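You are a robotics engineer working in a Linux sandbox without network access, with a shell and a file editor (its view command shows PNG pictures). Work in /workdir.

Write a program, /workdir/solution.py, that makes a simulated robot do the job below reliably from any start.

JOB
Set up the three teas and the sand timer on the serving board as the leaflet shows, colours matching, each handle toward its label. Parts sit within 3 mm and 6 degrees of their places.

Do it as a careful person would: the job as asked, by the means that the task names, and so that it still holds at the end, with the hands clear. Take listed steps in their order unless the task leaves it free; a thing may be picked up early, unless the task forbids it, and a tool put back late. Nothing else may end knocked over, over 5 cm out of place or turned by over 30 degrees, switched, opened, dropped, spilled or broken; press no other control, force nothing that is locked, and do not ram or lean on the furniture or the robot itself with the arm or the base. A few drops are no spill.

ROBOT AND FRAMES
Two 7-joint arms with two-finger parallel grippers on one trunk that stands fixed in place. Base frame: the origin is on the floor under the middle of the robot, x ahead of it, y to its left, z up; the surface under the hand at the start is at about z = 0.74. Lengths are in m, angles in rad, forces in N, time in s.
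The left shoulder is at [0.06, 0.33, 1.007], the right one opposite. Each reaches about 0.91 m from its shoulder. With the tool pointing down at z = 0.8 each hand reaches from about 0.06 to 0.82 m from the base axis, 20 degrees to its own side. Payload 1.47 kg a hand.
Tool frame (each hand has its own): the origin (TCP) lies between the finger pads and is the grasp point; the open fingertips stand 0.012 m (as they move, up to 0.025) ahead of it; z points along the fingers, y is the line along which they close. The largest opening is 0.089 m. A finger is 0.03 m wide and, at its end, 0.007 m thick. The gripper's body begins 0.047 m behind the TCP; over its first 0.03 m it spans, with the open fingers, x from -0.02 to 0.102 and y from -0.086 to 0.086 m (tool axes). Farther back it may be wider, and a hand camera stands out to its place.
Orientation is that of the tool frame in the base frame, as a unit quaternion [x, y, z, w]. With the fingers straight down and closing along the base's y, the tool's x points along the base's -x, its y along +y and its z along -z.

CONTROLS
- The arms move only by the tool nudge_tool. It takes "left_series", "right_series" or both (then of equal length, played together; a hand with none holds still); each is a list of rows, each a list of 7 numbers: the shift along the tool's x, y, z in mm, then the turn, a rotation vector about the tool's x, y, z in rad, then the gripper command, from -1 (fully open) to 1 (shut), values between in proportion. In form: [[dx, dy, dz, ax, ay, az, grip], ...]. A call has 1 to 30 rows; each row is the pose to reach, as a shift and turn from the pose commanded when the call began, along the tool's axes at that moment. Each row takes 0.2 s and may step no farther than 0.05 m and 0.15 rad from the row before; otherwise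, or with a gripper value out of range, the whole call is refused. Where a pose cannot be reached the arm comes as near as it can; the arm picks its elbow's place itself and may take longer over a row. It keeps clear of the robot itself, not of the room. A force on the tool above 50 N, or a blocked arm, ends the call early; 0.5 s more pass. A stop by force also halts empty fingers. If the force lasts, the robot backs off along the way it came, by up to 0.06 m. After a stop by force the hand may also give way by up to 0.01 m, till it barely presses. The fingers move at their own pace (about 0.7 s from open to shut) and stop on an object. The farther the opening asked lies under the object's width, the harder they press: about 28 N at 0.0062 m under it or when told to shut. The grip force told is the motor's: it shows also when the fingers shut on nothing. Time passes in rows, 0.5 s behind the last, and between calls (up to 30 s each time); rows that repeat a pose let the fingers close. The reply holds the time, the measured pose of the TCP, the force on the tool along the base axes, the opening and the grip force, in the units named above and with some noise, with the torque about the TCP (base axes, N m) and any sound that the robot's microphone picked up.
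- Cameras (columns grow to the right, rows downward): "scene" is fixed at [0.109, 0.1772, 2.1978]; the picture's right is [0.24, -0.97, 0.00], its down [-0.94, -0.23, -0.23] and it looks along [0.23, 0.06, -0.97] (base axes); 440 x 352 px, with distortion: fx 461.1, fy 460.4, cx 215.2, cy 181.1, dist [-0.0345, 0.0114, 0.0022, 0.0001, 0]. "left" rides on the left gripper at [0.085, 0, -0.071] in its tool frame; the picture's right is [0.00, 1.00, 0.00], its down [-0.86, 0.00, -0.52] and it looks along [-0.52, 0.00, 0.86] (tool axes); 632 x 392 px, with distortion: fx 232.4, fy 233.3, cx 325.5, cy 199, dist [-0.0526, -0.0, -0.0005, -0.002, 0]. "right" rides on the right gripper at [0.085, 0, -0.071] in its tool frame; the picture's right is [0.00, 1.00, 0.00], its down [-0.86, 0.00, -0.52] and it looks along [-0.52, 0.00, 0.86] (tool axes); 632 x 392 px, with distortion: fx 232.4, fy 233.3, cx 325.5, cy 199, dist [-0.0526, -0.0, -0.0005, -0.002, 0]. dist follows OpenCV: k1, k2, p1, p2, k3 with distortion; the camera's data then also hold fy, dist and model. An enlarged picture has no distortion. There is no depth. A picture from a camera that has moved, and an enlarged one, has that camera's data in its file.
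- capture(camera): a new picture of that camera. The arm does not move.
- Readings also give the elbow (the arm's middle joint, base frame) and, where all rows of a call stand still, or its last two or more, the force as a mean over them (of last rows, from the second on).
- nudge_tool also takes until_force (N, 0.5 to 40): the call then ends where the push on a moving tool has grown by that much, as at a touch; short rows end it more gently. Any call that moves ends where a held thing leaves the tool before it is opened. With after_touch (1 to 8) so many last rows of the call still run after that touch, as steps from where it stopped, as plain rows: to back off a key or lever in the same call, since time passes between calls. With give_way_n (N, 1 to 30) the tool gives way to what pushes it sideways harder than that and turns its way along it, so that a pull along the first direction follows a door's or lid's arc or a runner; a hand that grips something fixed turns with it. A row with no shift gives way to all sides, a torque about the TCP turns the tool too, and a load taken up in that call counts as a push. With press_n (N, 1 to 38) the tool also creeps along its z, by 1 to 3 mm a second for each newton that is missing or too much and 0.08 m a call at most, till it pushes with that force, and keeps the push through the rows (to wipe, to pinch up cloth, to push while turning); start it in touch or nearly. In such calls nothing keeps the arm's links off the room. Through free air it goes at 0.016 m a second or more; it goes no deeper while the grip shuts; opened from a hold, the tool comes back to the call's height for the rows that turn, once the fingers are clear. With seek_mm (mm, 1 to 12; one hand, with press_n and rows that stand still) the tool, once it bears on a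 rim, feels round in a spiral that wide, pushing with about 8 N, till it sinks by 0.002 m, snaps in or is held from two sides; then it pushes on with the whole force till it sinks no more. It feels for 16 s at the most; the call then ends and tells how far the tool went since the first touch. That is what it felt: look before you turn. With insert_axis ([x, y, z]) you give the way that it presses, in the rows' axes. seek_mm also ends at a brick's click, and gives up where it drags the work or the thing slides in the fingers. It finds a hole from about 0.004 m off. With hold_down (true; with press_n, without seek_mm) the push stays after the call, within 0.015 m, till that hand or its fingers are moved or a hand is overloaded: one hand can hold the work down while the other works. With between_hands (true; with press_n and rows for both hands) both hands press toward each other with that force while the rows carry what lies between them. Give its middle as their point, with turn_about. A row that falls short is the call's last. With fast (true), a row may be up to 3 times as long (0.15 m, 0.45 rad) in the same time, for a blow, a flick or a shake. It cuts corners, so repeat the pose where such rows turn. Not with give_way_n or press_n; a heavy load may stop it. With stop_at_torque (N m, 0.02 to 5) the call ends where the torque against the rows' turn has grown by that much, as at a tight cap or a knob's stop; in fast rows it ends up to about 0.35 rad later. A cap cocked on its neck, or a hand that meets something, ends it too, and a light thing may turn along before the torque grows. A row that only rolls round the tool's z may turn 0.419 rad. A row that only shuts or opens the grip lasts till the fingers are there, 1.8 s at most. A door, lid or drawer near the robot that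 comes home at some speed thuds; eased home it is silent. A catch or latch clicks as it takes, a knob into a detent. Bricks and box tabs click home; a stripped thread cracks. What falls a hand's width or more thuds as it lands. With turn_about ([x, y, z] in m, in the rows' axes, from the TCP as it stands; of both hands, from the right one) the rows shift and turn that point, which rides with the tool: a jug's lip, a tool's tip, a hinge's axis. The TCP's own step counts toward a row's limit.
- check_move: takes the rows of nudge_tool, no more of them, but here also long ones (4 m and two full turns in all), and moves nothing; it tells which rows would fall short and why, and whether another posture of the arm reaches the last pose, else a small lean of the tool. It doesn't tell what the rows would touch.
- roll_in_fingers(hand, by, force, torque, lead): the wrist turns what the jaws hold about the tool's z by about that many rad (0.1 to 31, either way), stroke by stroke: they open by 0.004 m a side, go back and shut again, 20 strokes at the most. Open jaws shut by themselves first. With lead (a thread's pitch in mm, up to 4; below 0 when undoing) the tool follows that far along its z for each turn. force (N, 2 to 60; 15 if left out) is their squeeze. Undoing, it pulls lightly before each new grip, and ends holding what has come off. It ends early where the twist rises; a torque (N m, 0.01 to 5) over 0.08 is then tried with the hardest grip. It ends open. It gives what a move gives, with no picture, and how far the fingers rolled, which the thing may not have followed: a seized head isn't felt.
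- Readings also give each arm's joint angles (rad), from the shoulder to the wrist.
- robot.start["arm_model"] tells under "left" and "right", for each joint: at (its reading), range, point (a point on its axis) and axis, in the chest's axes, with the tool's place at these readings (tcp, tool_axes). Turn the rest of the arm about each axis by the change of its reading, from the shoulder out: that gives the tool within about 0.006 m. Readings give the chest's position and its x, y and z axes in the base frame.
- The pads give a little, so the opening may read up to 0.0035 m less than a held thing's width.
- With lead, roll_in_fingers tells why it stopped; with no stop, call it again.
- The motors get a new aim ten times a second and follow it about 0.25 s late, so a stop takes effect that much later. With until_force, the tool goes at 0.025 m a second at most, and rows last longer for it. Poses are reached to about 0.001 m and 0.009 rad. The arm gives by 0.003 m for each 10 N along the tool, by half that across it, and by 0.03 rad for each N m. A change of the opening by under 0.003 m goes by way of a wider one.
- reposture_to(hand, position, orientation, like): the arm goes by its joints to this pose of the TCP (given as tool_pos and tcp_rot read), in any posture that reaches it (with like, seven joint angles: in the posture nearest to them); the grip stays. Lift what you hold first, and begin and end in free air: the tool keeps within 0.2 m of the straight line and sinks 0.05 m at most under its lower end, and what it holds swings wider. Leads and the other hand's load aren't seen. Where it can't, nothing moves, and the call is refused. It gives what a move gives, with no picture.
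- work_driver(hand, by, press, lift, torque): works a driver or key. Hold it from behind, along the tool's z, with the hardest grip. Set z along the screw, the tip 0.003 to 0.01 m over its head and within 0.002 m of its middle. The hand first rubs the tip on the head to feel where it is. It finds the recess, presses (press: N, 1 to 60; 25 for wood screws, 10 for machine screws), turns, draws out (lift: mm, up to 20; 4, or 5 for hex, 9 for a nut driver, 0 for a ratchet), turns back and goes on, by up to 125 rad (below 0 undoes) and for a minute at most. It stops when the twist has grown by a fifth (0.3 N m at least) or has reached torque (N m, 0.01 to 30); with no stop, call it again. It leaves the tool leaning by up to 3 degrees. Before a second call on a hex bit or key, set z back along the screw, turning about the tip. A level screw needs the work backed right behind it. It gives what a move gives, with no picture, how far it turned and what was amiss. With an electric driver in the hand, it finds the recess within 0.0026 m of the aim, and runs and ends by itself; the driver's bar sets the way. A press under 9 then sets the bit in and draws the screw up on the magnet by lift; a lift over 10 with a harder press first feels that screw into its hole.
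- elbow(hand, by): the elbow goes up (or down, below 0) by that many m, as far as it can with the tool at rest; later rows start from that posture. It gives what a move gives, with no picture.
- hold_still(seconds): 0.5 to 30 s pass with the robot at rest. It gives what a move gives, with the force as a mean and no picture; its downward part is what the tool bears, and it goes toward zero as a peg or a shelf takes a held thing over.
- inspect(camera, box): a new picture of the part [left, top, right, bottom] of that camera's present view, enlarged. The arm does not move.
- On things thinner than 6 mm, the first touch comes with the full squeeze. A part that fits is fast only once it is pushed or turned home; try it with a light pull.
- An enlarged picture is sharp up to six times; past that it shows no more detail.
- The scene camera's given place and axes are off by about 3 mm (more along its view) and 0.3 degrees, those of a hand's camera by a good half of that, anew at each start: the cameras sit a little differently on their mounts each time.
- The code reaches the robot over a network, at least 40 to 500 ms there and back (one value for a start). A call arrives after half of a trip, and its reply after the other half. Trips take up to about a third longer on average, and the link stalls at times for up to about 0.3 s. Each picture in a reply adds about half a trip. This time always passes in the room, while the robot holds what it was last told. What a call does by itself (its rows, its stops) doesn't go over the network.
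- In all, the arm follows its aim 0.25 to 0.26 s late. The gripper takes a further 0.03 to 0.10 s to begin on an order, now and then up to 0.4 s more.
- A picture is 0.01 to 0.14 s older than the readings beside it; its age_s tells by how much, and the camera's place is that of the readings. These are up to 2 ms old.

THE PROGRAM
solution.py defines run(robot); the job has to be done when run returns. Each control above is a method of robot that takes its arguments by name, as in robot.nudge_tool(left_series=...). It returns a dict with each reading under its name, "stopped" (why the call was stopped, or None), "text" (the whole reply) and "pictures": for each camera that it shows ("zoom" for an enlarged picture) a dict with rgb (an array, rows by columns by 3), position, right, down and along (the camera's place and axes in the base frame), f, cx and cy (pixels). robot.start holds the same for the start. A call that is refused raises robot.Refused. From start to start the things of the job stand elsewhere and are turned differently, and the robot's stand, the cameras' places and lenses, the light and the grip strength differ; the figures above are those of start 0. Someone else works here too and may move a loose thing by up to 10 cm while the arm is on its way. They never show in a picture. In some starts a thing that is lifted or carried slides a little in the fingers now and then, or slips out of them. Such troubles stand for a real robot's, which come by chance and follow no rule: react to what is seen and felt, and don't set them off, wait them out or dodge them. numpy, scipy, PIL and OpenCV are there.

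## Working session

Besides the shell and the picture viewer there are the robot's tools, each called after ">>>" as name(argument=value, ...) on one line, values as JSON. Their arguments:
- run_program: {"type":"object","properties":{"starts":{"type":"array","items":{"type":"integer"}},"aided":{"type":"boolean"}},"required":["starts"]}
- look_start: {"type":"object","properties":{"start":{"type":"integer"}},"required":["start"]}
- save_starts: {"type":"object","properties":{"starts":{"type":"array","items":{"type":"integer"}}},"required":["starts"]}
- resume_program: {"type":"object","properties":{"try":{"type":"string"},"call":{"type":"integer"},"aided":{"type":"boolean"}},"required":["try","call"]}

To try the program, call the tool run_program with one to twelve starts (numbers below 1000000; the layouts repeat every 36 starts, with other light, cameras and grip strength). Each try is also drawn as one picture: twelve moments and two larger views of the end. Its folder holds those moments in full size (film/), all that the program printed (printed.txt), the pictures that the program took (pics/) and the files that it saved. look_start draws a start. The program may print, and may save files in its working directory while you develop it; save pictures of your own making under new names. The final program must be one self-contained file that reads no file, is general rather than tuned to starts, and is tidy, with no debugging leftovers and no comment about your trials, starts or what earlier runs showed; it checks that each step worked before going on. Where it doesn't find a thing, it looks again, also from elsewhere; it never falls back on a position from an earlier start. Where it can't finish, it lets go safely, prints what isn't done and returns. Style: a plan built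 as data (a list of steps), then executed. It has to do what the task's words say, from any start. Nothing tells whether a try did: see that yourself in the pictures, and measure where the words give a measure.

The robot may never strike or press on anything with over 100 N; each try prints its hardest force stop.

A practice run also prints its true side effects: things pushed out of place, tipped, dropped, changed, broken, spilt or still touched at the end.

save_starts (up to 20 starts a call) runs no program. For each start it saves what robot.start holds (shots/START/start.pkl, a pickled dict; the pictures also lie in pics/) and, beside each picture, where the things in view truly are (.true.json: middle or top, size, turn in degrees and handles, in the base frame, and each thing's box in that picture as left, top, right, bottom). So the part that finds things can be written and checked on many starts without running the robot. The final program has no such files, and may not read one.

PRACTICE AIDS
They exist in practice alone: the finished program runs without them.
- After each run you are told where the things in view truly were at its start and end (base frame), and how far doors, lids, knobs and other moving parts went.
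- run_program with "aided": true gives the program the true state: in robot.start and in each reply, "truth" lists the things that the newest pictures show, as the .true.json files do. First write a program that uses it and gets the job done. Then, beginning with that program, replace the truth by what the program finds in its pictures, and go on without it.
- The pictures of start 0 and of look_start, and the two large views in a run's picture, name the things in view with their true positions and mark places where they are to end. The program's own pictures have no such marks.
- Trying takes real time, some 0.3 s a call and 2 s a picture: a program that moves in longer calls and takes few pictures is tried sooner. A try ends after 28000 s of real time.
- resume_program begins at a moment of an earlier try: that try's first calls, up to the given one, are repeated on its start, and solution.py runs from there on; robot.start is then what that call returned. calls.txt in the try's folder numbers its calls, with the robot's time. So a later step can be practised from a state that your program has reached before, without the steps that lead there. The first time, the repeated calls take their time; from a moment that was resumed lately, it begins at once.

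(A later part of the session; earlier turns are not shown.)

View /workdir/v/a.png

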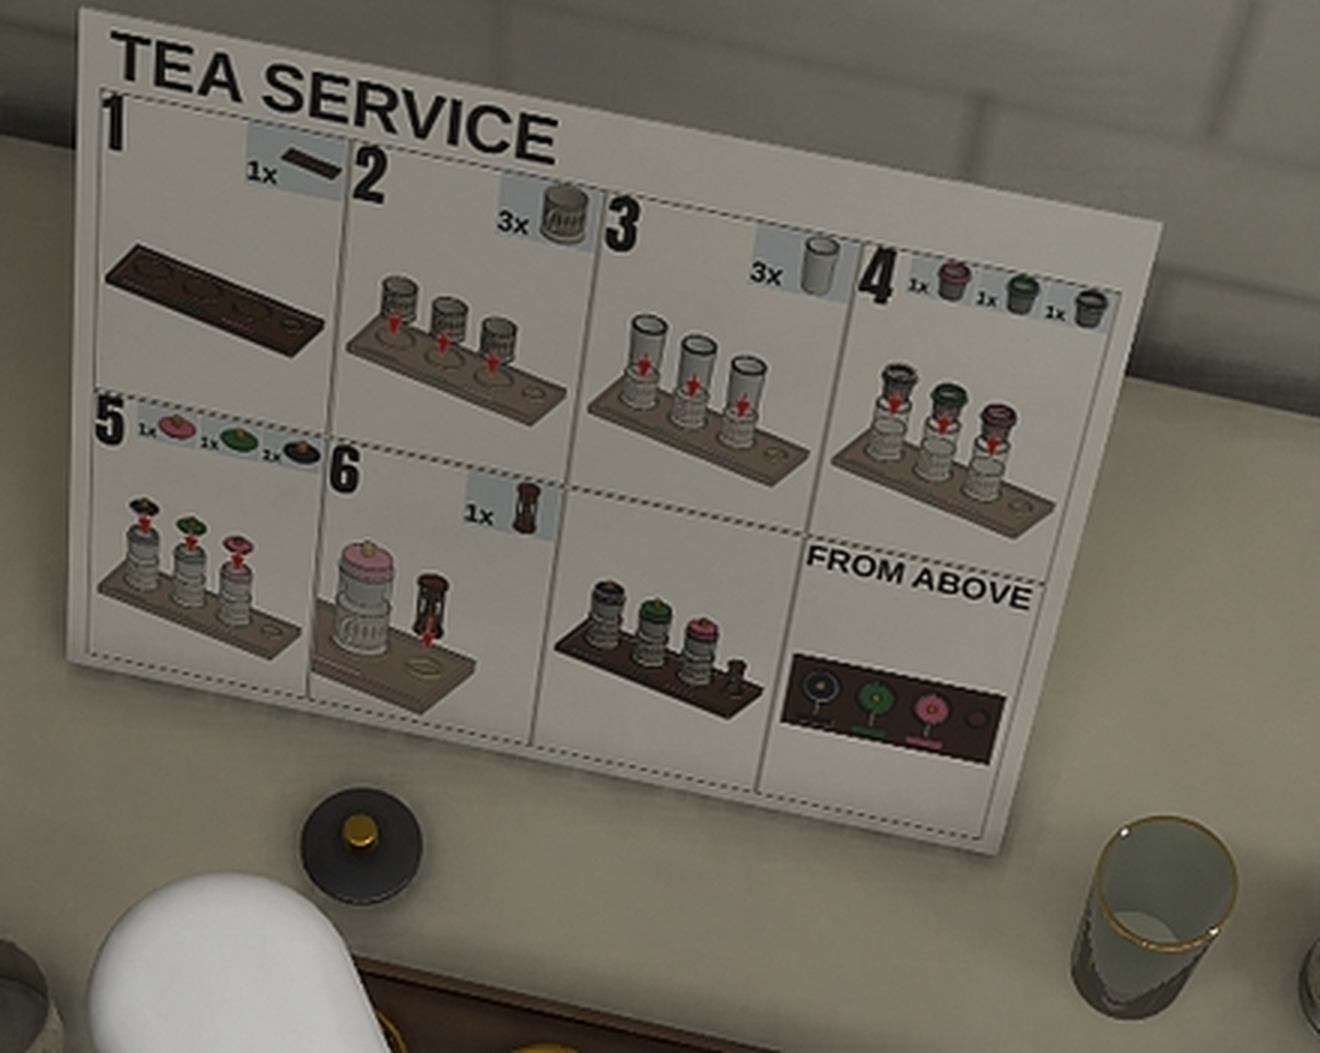

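View /workdir/v/b.png

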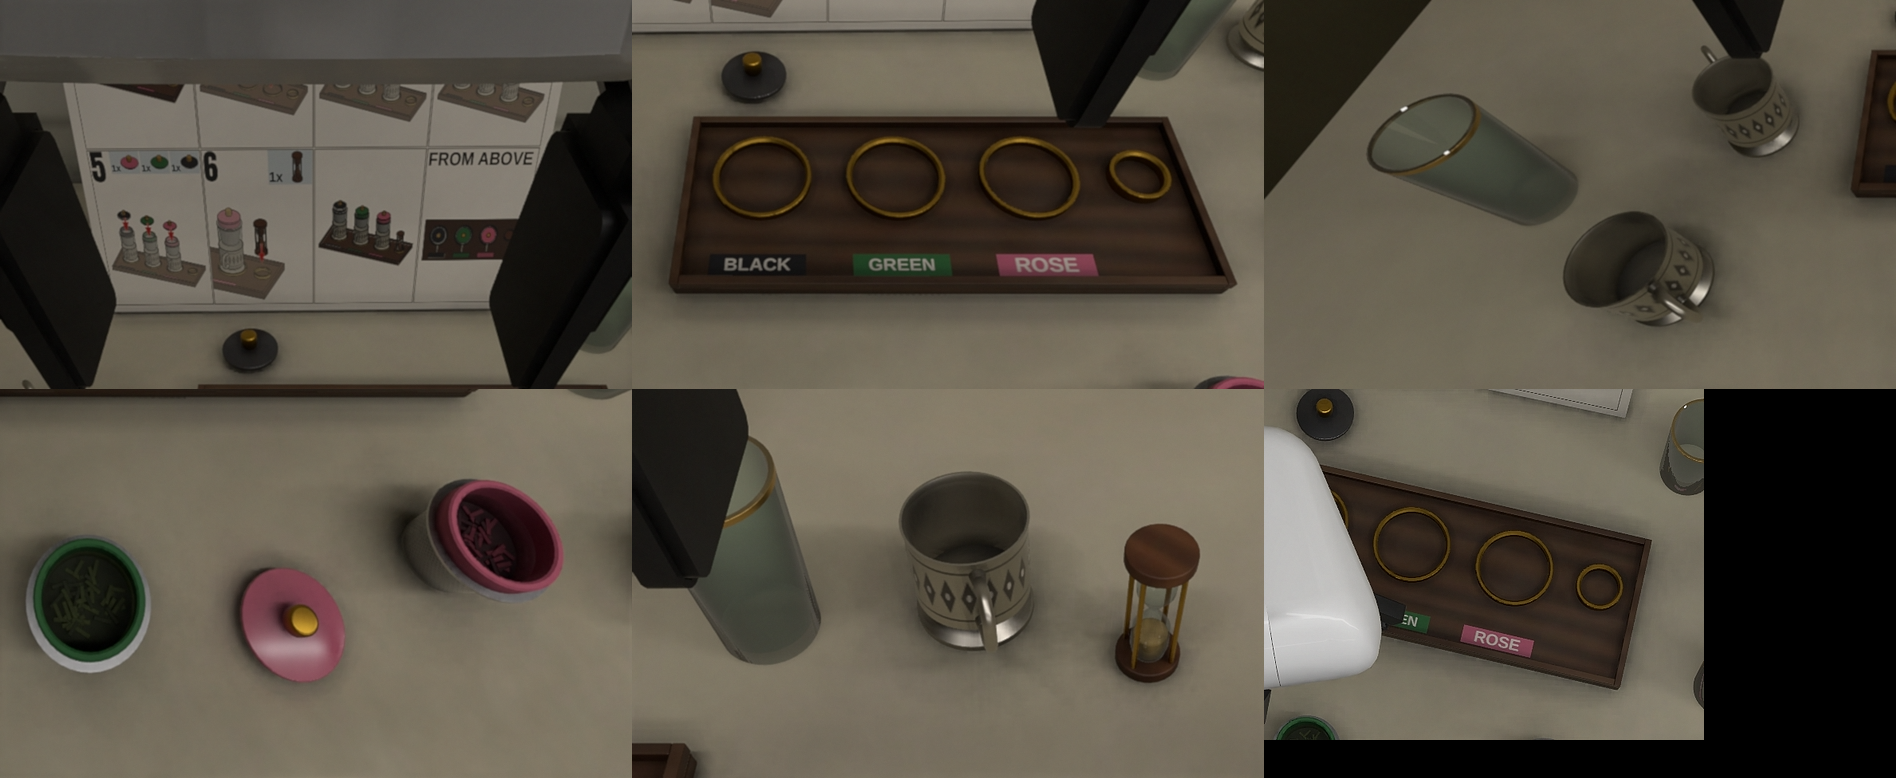

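View /workdir/v/scenes1.png

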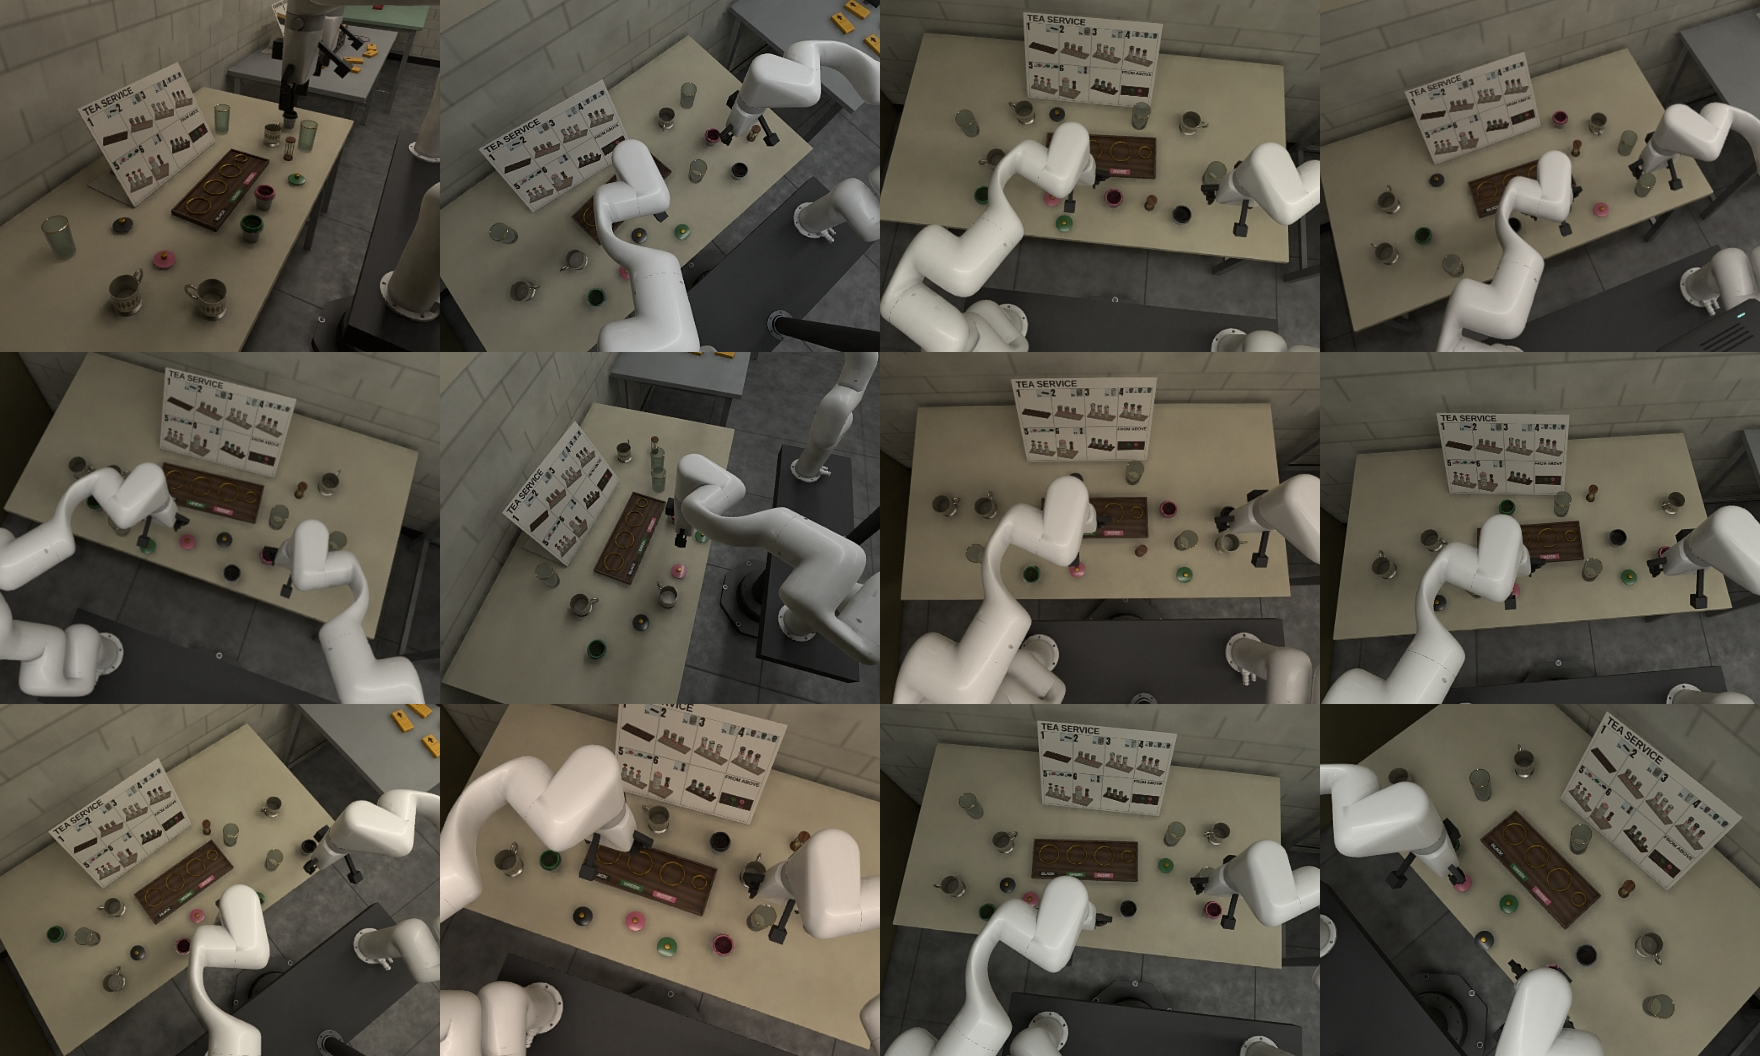

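View /workdir/v/scenes2.png

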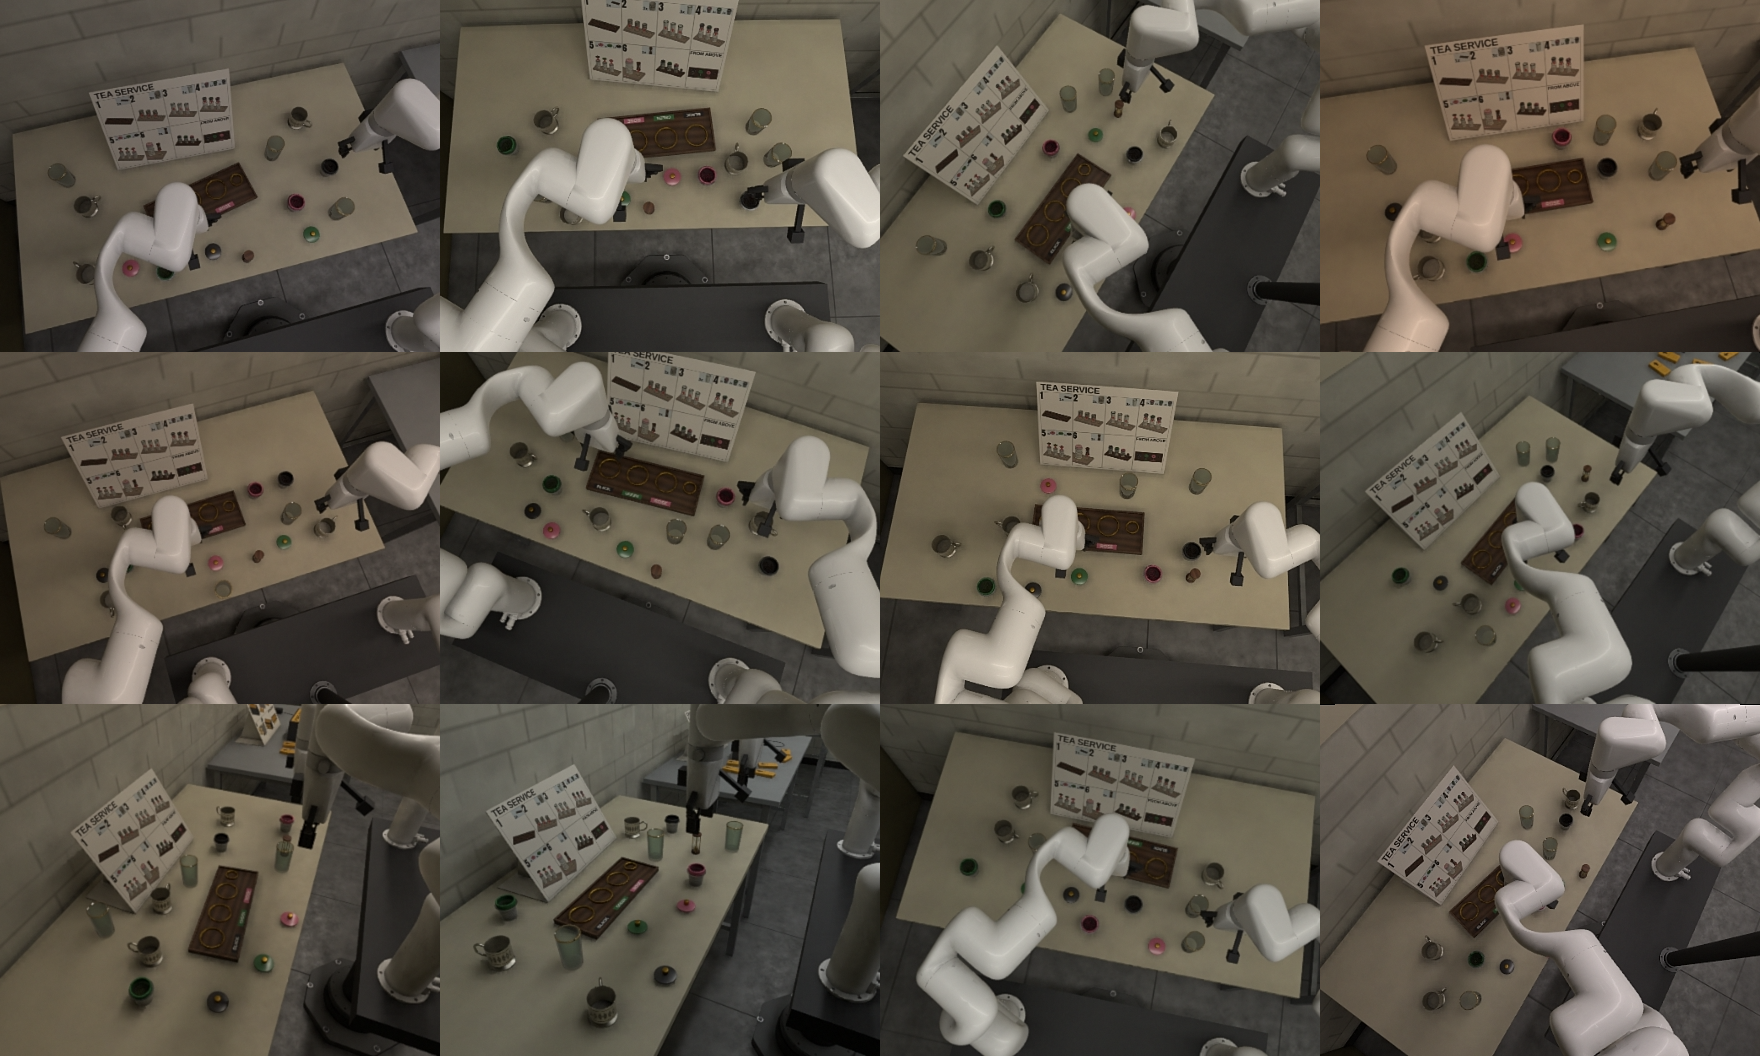

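```bash
cd /workdir; cat > lay.py <<'E'
import json,pickle,numpy as np
def truth(s):
    T={}
    for c in ['scene','left','right']:
        for t in json.load(open(f'shots/{s}/pics/000_{c}.true.json'))['things']:
            T[(t['name'],tuple(t['centre']))]=t
    return list(T.values())
if __name__=='__main__':
  allp=[]
  for s in range(36):
    T=truth(s); st=pickle.load(open(f'shots/{s}/start.pkl','rb'))
    b=[t for t in T if t['name']=='serving board'][0]
    P=np.array([t['centre'] for t in T if t is not b])
    d=np.linalg.norm(P[:,None,:2]-P[None,:,:2],axis=2)+np.eye(len(P))
    sc=st['pictures']['scene']
    print(s,len(T),b['centre'],b['yaw'],b['foot_top_z'],'x',P[:,0].min(),P[:,0].max(),'y',P[:,1].min(),P[:,1].max(),'mind %.3f'%d.min(),st['left_tool_pos'],st['right_tool_pos'],st['left_tcp_rot'],np.round(sc['position'],2),sc['f'],st['pictures']['left']['f'], set(t['tilt'] for t in T))
    allp+=[(t['name'],tuple(t['size'])) for t in T]
  print(set(allp))
E
python3 lay.py
```

```text
0 14 [0.555, 0.25, 0.75] -90.0 [0.74, 0.76] x 0.353 0.705 y -0.138 0.676 mind 0.085 [0.4151, 0.3357, 1.0189] [0.519, -0.097, 1.0111] [0.0, 1.0, 0.0, 0.0] [0.11 0.18 2.2 ] 461.1 232.4 {0}
1 14 [0.612, 0.151, 0.75] -90.0 [0.74, 0.76] x 0.371 0.768 y -0.244 0.575 mind 0.104 [0.4274, 0.1778, 1.0382] [0.3677, -0.1347, 1.0777] [0.0, 1.0, 0.0, 0.0] [0.06 0.35 2.17] 461.1 232.4 {0}
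2 14 [0.55, 0.167, 0.75] -90.0 [0.74, 0.76] x 0.321 0.729 y -0.268 0.557 mind 0.102 [0.372, 0.2753, 1.0771] [0.4488, -0.1133, 1.0113] [0.0, 1.0, 0.0, 0.0] [0.33 0.18 1.83] 385.1 232.4 {0}
3 14 [0.55, 0.201, 0.75] -89.0 [0.74, 0.76] x 0.316 0.698 y -0.174 0.49 mind 0.092 [0.4136, 0.2075, 1.0397] [0.4452, -0.1263, 1.0205] [0.0, 1.0, 0.0, 0.0] [0.18 0.08 2.07] 461.1 232.4 {0}
4 14 [0.604, 0.219, 0.75] -89.0 [0.74, 0.76] x 0.405 0.797 y -0.265 0.686 mind 0.084 [0.4803, 0.2337, 0.9788] [0.4229, -0.1882, 1.0857] [0.0, 1.0, 0.0, 0.0] [0.22 0.62 2.16] 412.1 232.4 {0}
5 14 [0.595, 0.141, 0.75] -92.0 [0.74, 0.76] x 0.397 0.771 y -0.338 0.547 mind 0.090 [0.4202, 0.1938, 1.0667] [0.423, -0.1881, 1.0465] [0.0, 1.0, 0.0, 0.0] [0.06 0.12 2.15] 461.1 232.4 {0}
6 14 [0.656, 0.065, 0.75] 68.0 [0.74, 0.76] x 0.395 0.798 y -0.382 0.458 mind 0.078 [0.4493, 0.1115, 1.0271] [0.39, -0.2488, 1.0823] [0.0, 1.0, 0.0, 0.0] [0.17 0.17 2.17] 461.1 232.4 {0}
7 15 [0.527, 0.203, 0.75] -94.0 [0.74, 0.76] x 0.332 0.849 y -0.218 0.691 mind 0.095 [0.4857, 0.2814, 1.0317] [0.4309, -0.1691, 1.0421] [0.0, 1.0, 0.0, 0.0] [0.22 0.19 1.91] 358.5 232.4 {0}
8 14 [0.643, 0.145, 0.75] -90.0 [0.74, 0.76] x 0.417 0.806 y -0.259 0.637 mind 0.092 [0.4429, 0.1335, 1.0439] [0.4053, -0.2234, 1.0751] [0.0, 1.0, 0.0, 0.0] [0.11 0.32 2.23] 418.5 232.4 {0}
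9 15 [0.596, 0.201, 0.75] -81.0 [0.74, 0.76] x 0.316 0.84 y -0.221 0.658 mind 0.086 [0.4617, 0.2148, 1.0028] [0.4308, -0.1688, 0.999] [0.0, 1.0, 0.0, 0.0] [0.06 0.03 2.19] 436.0 232.4 {0}
10 14 [0.575, 0.189, 0.75] -86.0 [0.74, 0.76] x 0.403 0.765 y -0.258 0.636 mind 0.096 [0.4394, 0.2414, 1.0019] [0.4499, -0.1083, 1.0167] [0.0, 1.0, 0.0, 0.0] [0.27 0.82 1.62] 373.6 232.4 {0}
11 15 [0.555, 0.15, 0.75] -90.0 [0.74, 0.76] x 0.359 0.858 y -0.301 0.538 mind 0.097 [0.5518, 0.3746, 0.9882] [0.4513, -0.1025, 1.0151] [0.0, 1.0, 0.0, 0.001] [0.1  0.21 1.8 ] 411.3 232.4 {0}
12 14 [0.589, 0.186, 0.75] -90.0 [0.74, 0.76] x 0.411 0.81 y -0.271 0.625 mind 0.092 [0.4136, 0.2077, 1.0778] [0.4421, -0.1371, 1.0368] [0.0, 1.0, 0.0, 0.0] [0.21 0.94 1.41] 357.5 232.4 {0}
13 15 [0.557, 0.111, 0.75] -83.0 [0.74, 0.76] x 0.321 0.783 y -0.398 0.541 mind 0.122 [0.4475, 0.1173, 1.0229] [0.4086, -0.2171, 1.0442] [0.0, 1.0, 0.0, 0.0] [0.22 0.25 1.89] 336.5 232.4 {0}
14 14 [0.618, 0.111, 0.75] -87.0 [0.74, 0.76] x 0.381 0.752 y -0.248 0.547 mind 0.091 [0.4346, 0.1592, 1.0314] [0.4067, -0.2206, 1.0878] [0.0, 1.0, 0.0, 0.0] [0.07 0.07 2.15] 461.1 232.4 {0}
15 14 [0.609, 0.079, 0.75] -92.0 [0.74, 0.76] x 0.403 0.793 y -0.324 0.593 mind 0.126 [0.3851, 0.0715, 1.0615] [0.3936, -0.2431, 1.0592] [0.0, 1.0, 0.0, 0.0] [0.02 0.26 2.19] 439.6 232.4 {0}
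16 14 [0.673, 0.205, 0.75] -85.0 [0.74, 0.76] x 0.423 0.845 y -0.242 0.636 mind 0.106 [0.4402, 0.2563, 1.0341] [0.448, -0.1159, 1.0001] [0.0, 1.0, 0.0, 0.0] [ 0.09 -0.02  2.2 ] 461.1 232.4 {0}
17 14 [0.675, 0.168, 0.75] -95.0 [0.74, 0.76] x 0.422 0.887 y -0.263 0.587 mind 0.099 [0.4819, 0.2305, 0.9866] [0.4531, -0.6645, 1.0698] [0.0, 1.0, 0.0, 0.001] [0.44 0.69 1.78] 317.3 232.4 {0}
18 15 [0.505, 0.15, 0.75] -90.0 [0.74, 0.76] x 0.31 0.807 y -0.302 0.64 mind 0.094 [0.4208, 0.1927, 1.0537] [0.4132, -0.2083, 1.075] [0.0, 1.0, 0.0, 0.0] [0.26 0.14 1.9 ] 345.4 232.4 {0}
19 14 [0.605, 0.1, 0.75] -90.0 [0.74, 0.76] x 0.425 0.768 y -0.408 0.589 mind 0.113 [0.4361, 0.1552, 1.0325] [0.3987, -0.2348, 1.085] [0.0, 1.0, 0.0, 0.0] [0.21 0.11 1.89] 345.8 232.4 {0}
20 14 [0.648, 0.077, 0.75] -89.0 [0.74, 0.76] x 0.432 0.765 y -0.372 0.557 mind 0.098 [0.3862, 0.0637, 1.0737] [0.388, -0.2523, 1.0489] [0.0, 1.0, -0.001, 0.001] [0.32 0.16 1.92] 323.6 232.4 {0}
21 15 [0.494, 0.183, 0.75] -90.0 [0.74, 0.76] x 0.314 0.814 y -0.287 0.552 mind 0.109 [0.4368, 0.2352, 1.0652] [0.4482, -0.1152, 1.0192] [0.0, 1.0, 0.0, 0.0] [0.18 0.06 1.81] 397.5 232.4 {0}
22 14 [0.627, 0.281, 0.75] -85.0 [0.74, 0.76] x 0.406 0.763 y -0.151 0.72 mind 0.094 [0.3778, 0.2672, 1.0878] [0.4967, -0.0793, 1.0463] [0.0, 1.0, 0.0, 0.0] [0.28 0.2  1.92] 355.5 232.4 {0}
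23 14 [0.655, 0.05, 0.75] -90.0 [0.74, 0.76] x 0.401 0.85 y -0.433 0.514 mind 0.103 [0.4443, 0.1286, 1.0442] [0.4099, -0.2147, 1.0374] [0.001, 1.0, 0.0, 0.0] [ 0.4  -0.21  1.86] 404.7 232.4 {0}
24 15 [0.61, 0.182, 0.75] -78.0 [0.74, 0.76] x 0.394 0.879 y -0.269 0.612 mind 0.111 [0.4794, 0.2362, 1.0099] [0.5871, -0.2748, 1.0004] [0.0, 1.0, 0.0, 0.001] [0.31 0.21 1.87] 341.3 232.4 {0}
25 14 [0.63, 0.038, 0.75] 95.0 [0.74, 0.76] x 0.396 0.682 y -0.322 0.494 mind 0.089 [0.4483, 0.114, 1.0525] [0.4008, -0.2314, 1.038] [0.0, 1.0, 0.0, 0.0] [0.31 0.04 1.82] 351.9 232.4 {0}
26 14 [0.574, 0.108, 0.75] -92.0 [0.74, 0.76] x 0.38 0.846 y -0.344 0.438 mind 0.106 [0.436, 0.1553, 1.0475] [0.5569, -0.2713, 0.9849] [0.0, 1.0, 0.0, 0.0] [0.37 0.25 1.87] 339.2 232.4 {0}
27 14 [0.56, 0.249, 0.75] -90.0 [0.74, 0.76] x 0.37 0.706 y -0.157 0.65 mind 0.108 [0.4231, 0.3259, 1.0275] [0.4454, -0.1256, 1.0607] [0.0, 1.0, 0.0, 0.0] [0.2  0.29 1.83] 386.9 232.4 {0}
28 15 [0.583, 0.239, 0.75] -89.0 [0.74, 0.76] x 0.314 0.83 y -0.216 0.696 mind 0.088 [0.4581, 0.2872, 1.0072] [0.4353, -0.1571, 1.0263] [0.0, 1.0, 0.0, 0.0] [0.24 0.26 1.9 ] 328.6 232.4 {0}
29 15 [0.537, 0.113, 0.75] -84.0 [0.74, 0.76] x 0.272 0.774 y -0.328 0.507 mind 0.092 [0.4924, 0.2072, 0.9967] [0.4894, -0.2298, 0.9963] [0.0, 1.0, 0.0, 0.001] [ 0.12 -0.09  1.83] 363.2 232.4 {0}
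30 14 [0.555, 0.25, 0.75] -90.0 [0.74, 0.76] x 0.337 0.777 y -0.214 0.684 mind 0.076 [0.4364, 0.2927, 1.0074] [0.446, -0.1236, 1.033] [0.0, 1.0, 0.0, 0.0] [0.14 0.2  2.19] 461.1 232.4 {0}
31 14 [0.628, 0.024, 0.75] -86.0 [0.74, 0.76] x 0.43 0.801 y -0.378 0.461 mind 0.085 [0.4575, 0.0703, 1.008] [0.3867, -0.2548, 1.088] [0.0, 1.0, 0.0, 0.0] [0.25 0.31 1.83] 313.7 232.4 {0}
32 14 [0.564, 0.265, 0.75] -82.0 [0.74, 0.76] x 0.376 0.864 y -0.227 0.612 mind 0.083 [0.3762, 0.2689, 1.0854] [0.4521, -0.0986, 0.9796] [0.0, 1.0, 0.0, 0.001] [0.35 0.89 1.49] 323.0 232.4 {0}
33 14 [0.716, 0.286, 0.75] -91.0 [0.74, 0.76] x 0.443 0.922 y -0.171 0.637 mind 0.128 [0.4661, 0.2602, 1.0303] [0.4476, -0.1168, 1.0117] [0.0, 1.0, 0.0, 0.0] [0.22 1.03 1.42] 371.2 232.4 {0}
34 15 [0.63, 0.079, 0.75] 87.0 [0.74, 0.76] x 0.357 0.825 y -0.408 0.546 mind 0.103 [0.4803, 0.1017, 1.0577] [0.4026, -0.2283, 1.0307] [0.0, 1.0, 0.0, 0.0] [0.13 0.07 2.2 ] 461.1 232.4 {0}
35 15 [0.587, 0.118, 0.75] -103.0 [0.74, 0.76] x 0.298 0.843 y -0.393 0.541 mind 0.107 [0.4421, 0.1367, 1.0285] [0.4065, -0.221, 1.0729] [0.0, 1.0, 0.0, 0.0] [0.28 0.33 1.86] 298.2 232.4 {0}
{('green strainer lid', (0.054, 0.054, 0.027)), ('tea glass', (0.058, 0.058, 0.098)), ('pink strainer lid', (0.054, 0.054, 0.027)), ('sand timer', (0.032, 0.032, 0.076)), ('glass holder', (0.06, 0.091, 0.064)), ('green strainer', (0.06, 0.06, 0.059)), ('serving board', (0.36, 0.14, 0.02)), ('black strainer', (0.06, 0.06, 0.059)), ('pink strainer', (0.06, 0.06, 0.059)), ('tea leaflet', (0.42, 0.193, 0.265)), ('black strainer lid', (0.054, 0.054, 0.027))}
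```

```bash
cd /workdir; cat > plot.py <<'E'
from lay import *
import cv2
W=np.full((6*300,6*330,3),255,np.uint8)
for s in range(36):
    T=truth(s); ox,oy=330*(s%6),300*(s//6)
    def px(x,y): return (int(ox+(0.8-y)*250),int(oy+(1.1-x)*250))
    cv2.rectangle(W,(ox,oy),(ox+329,oy+299),(200,200,200))
    cv2.putText(W,str(s),(ox+3,oy+15),0,0.5,(0,0,0))
    for sy in(.33,-.33): cv2.circle(W,px(.06,sy),5,(0,0,0),-1)
    for t in T:
        c=np.array(t['centre'][:2]);a=np.radians(t['yaw']);R=np.array([[np.cos(a),-np.sin(a)],[np.sin(a),np.cos(a)]]);n=t['name']
        if n in('serving board','tea leaflet'):
            q=[c+R@np.array([i*t['size'][0]/2,j*t['size'][1]/2]) for i,j in[(1,1),(1,-1),(-1,-1),(-1,1)]]
            cv2.polylines(W,[np.array([px(*p) for p in q])],True,(0,60,120))
            if n=='tea leaflet': 
                b=[t for t in T if t['name']=='serving board'][0]
                print(s,t['centre'],t['yaw'],t['foot_top_z'],b['centre'],b['yaw'])
            cv2.line(W,px(*c),px(*(c+R@[0,-.07])),(0,0,255))
        else:
            col={'glass holder':(120,120,120),'tea glass':(255,160,0),'sand timer':(0,120,200)}.get(n,(0,160,0) if 'green' in n else (180,80,255) if 'pink' in n else (0,0,0))
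            cv2.circle(W,px(*c),int(t['size'][0]/2*250),col,-1 if 'lid' in n else 2)
            if n=='glass holder': cv2.line(W,px(*c),px(*(c+R@[0,-.05])),(0,0,255),2)
cv2.imwrite('v/lay.png',W)
E
python3 plot.py; python3 -c "
import json
for c in ['left','right']: print(open(f'shots/0/pics/000_{c}.true.json').read()[:900])"
```

```text
7 [0.849, 0.255, 0.873] -91.0 [0.74, 1.005] [0.527, 0.203, 0.75] -94.0
9 [0.84, 0.274, 0.873] -84.0 [0.74, 1.005] [0.596, 0.201, 0.75] -81.0
11 [0.858, 0.128, 0.873] -88.0 [0.74, 1.005] [0.555, 0.15, 0.75] -90.0
13 [0.783, 0.171, 0.873] -96.0 [0.74, 1.005] [0.557, 0.111, 0.75] -83.0
18 [0.807, 0.175, 0.873] -90.0 [0.74, 1.005] [0.505, 0.15, 0.75] -90.0
21 [0.814, 0.167, 0.873] -87.0 [0.74, 1.005] [0.494, 0.183, 0.75] -90.0
24 [0.879, 0.224, 0.873] -93.0 [0.74, 1.005] [0.61, 0.182, 0.75] -78.0
28 [0.83, 0.344, 0.873] -91.0 [0.74, 1.005] [0.583, 0.239, 0.75] -89.0
29 [0.774, 0.105, 0.873] -83.0 [0.74, 1.005] [0.537, 0.113, 0.75] -84.0
34 [0.825, 0.127, 0.873] -91.0 [0.74, 1.005] [0.63, 0.079, 0.75] 87.0
35 [0.843, 0.064, 0.873] -89.0 [0.74, 1.005] [0.587, 0.118, 0.75] -103.0
{"time_s": 0.0, "things": [{"name": "serving board", "centre": [0.555, 0.25, 0.75], "size": [0.36, 0.14, 0.02], "yaw": -90.0, "tilt": 0, "foot_top_z": [0.74, 0.76], "box": [159, 170, 386, 243]}, {"name": "glass holder", "centre": [0.564, 0.528, 0.772], "size": [0.06, 0.091, 0.064], "yaw": 132.0, "tilt": 0, "foot_top_z": [0.74, 0.804], "box": [410, 189, 461, 245]}, {"name": "tea glass", "centre": [0.487, 0.676, 0.789], "size": [0.058, 0.058, 0.098], "yaw": 70.0, "tilt": 0, "foot_top_z": [0.74, 0.838], "box": [511, 158, 595, 220]}, {"name": "black strainer", "centre": [0.374, -0.014, 0.769], "size": [0.06, 0.06, 0.059], "yaw": 4.0, "tilt": 0, "foot_top_z": [0.74, 0.799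], "box": [30, 78, 102, 132]}, {"name": "black strainer lid", "centre": [0.678, 0.388, 0.753], "size": [0.054, 0.054, 0.027], "yaw": -36.0, "tilt": 0, "foot_top_z": [0.74, 0.767], "box": [338, 249, 365, 269]}, {"name": "glass
{"time_s": 0.0, "things": [{"name": "serving board", "centre": [0.555, 0.25, 0.75], "size": [0.36, 0.14, 0.02], "yaw": -90.0, "tilt": 0, "foot_top_z": [0.74, 0.76], "box": [424, 105, 661, 197]}, {"name": "glass holder", "centre": [0.564, 0.528, 0.772], "size": [0.06, 0.091, 0.064], "yaw": 132.0, "tilt": 0, "foot_top_z": [0.74, 0.804], "box": [645, 140, 670, 182]}, {"name": "tea glass", "centre": [0.487, 0.676, 0.789], "size": [0.058, 0.058, 0.098], "yaw": 70.0, "tilt": 0, "foot_top_z": [0.74, 0.838]}, {"name": "black strainer", "centre": [0.374, -0.014, 0.769], "size": [0.06, 0.06, 0.059], "yaw": 4.0, "tilt": 0, "foot_top_z": [0.74, 0.799], "box": [376, -44, 440, 30]}, {"name": "black strainer lid", "centre": [0.678, 0.388, 0.753], "size": [0.054, 0.054, 0.027], "yaw": -36.0, "tilt": 0, "foot_top_z": [0.74, 0.767], "box": [562, 207, 591, 231]}, {"name": "glass holder", "centre": [0.412, 
```

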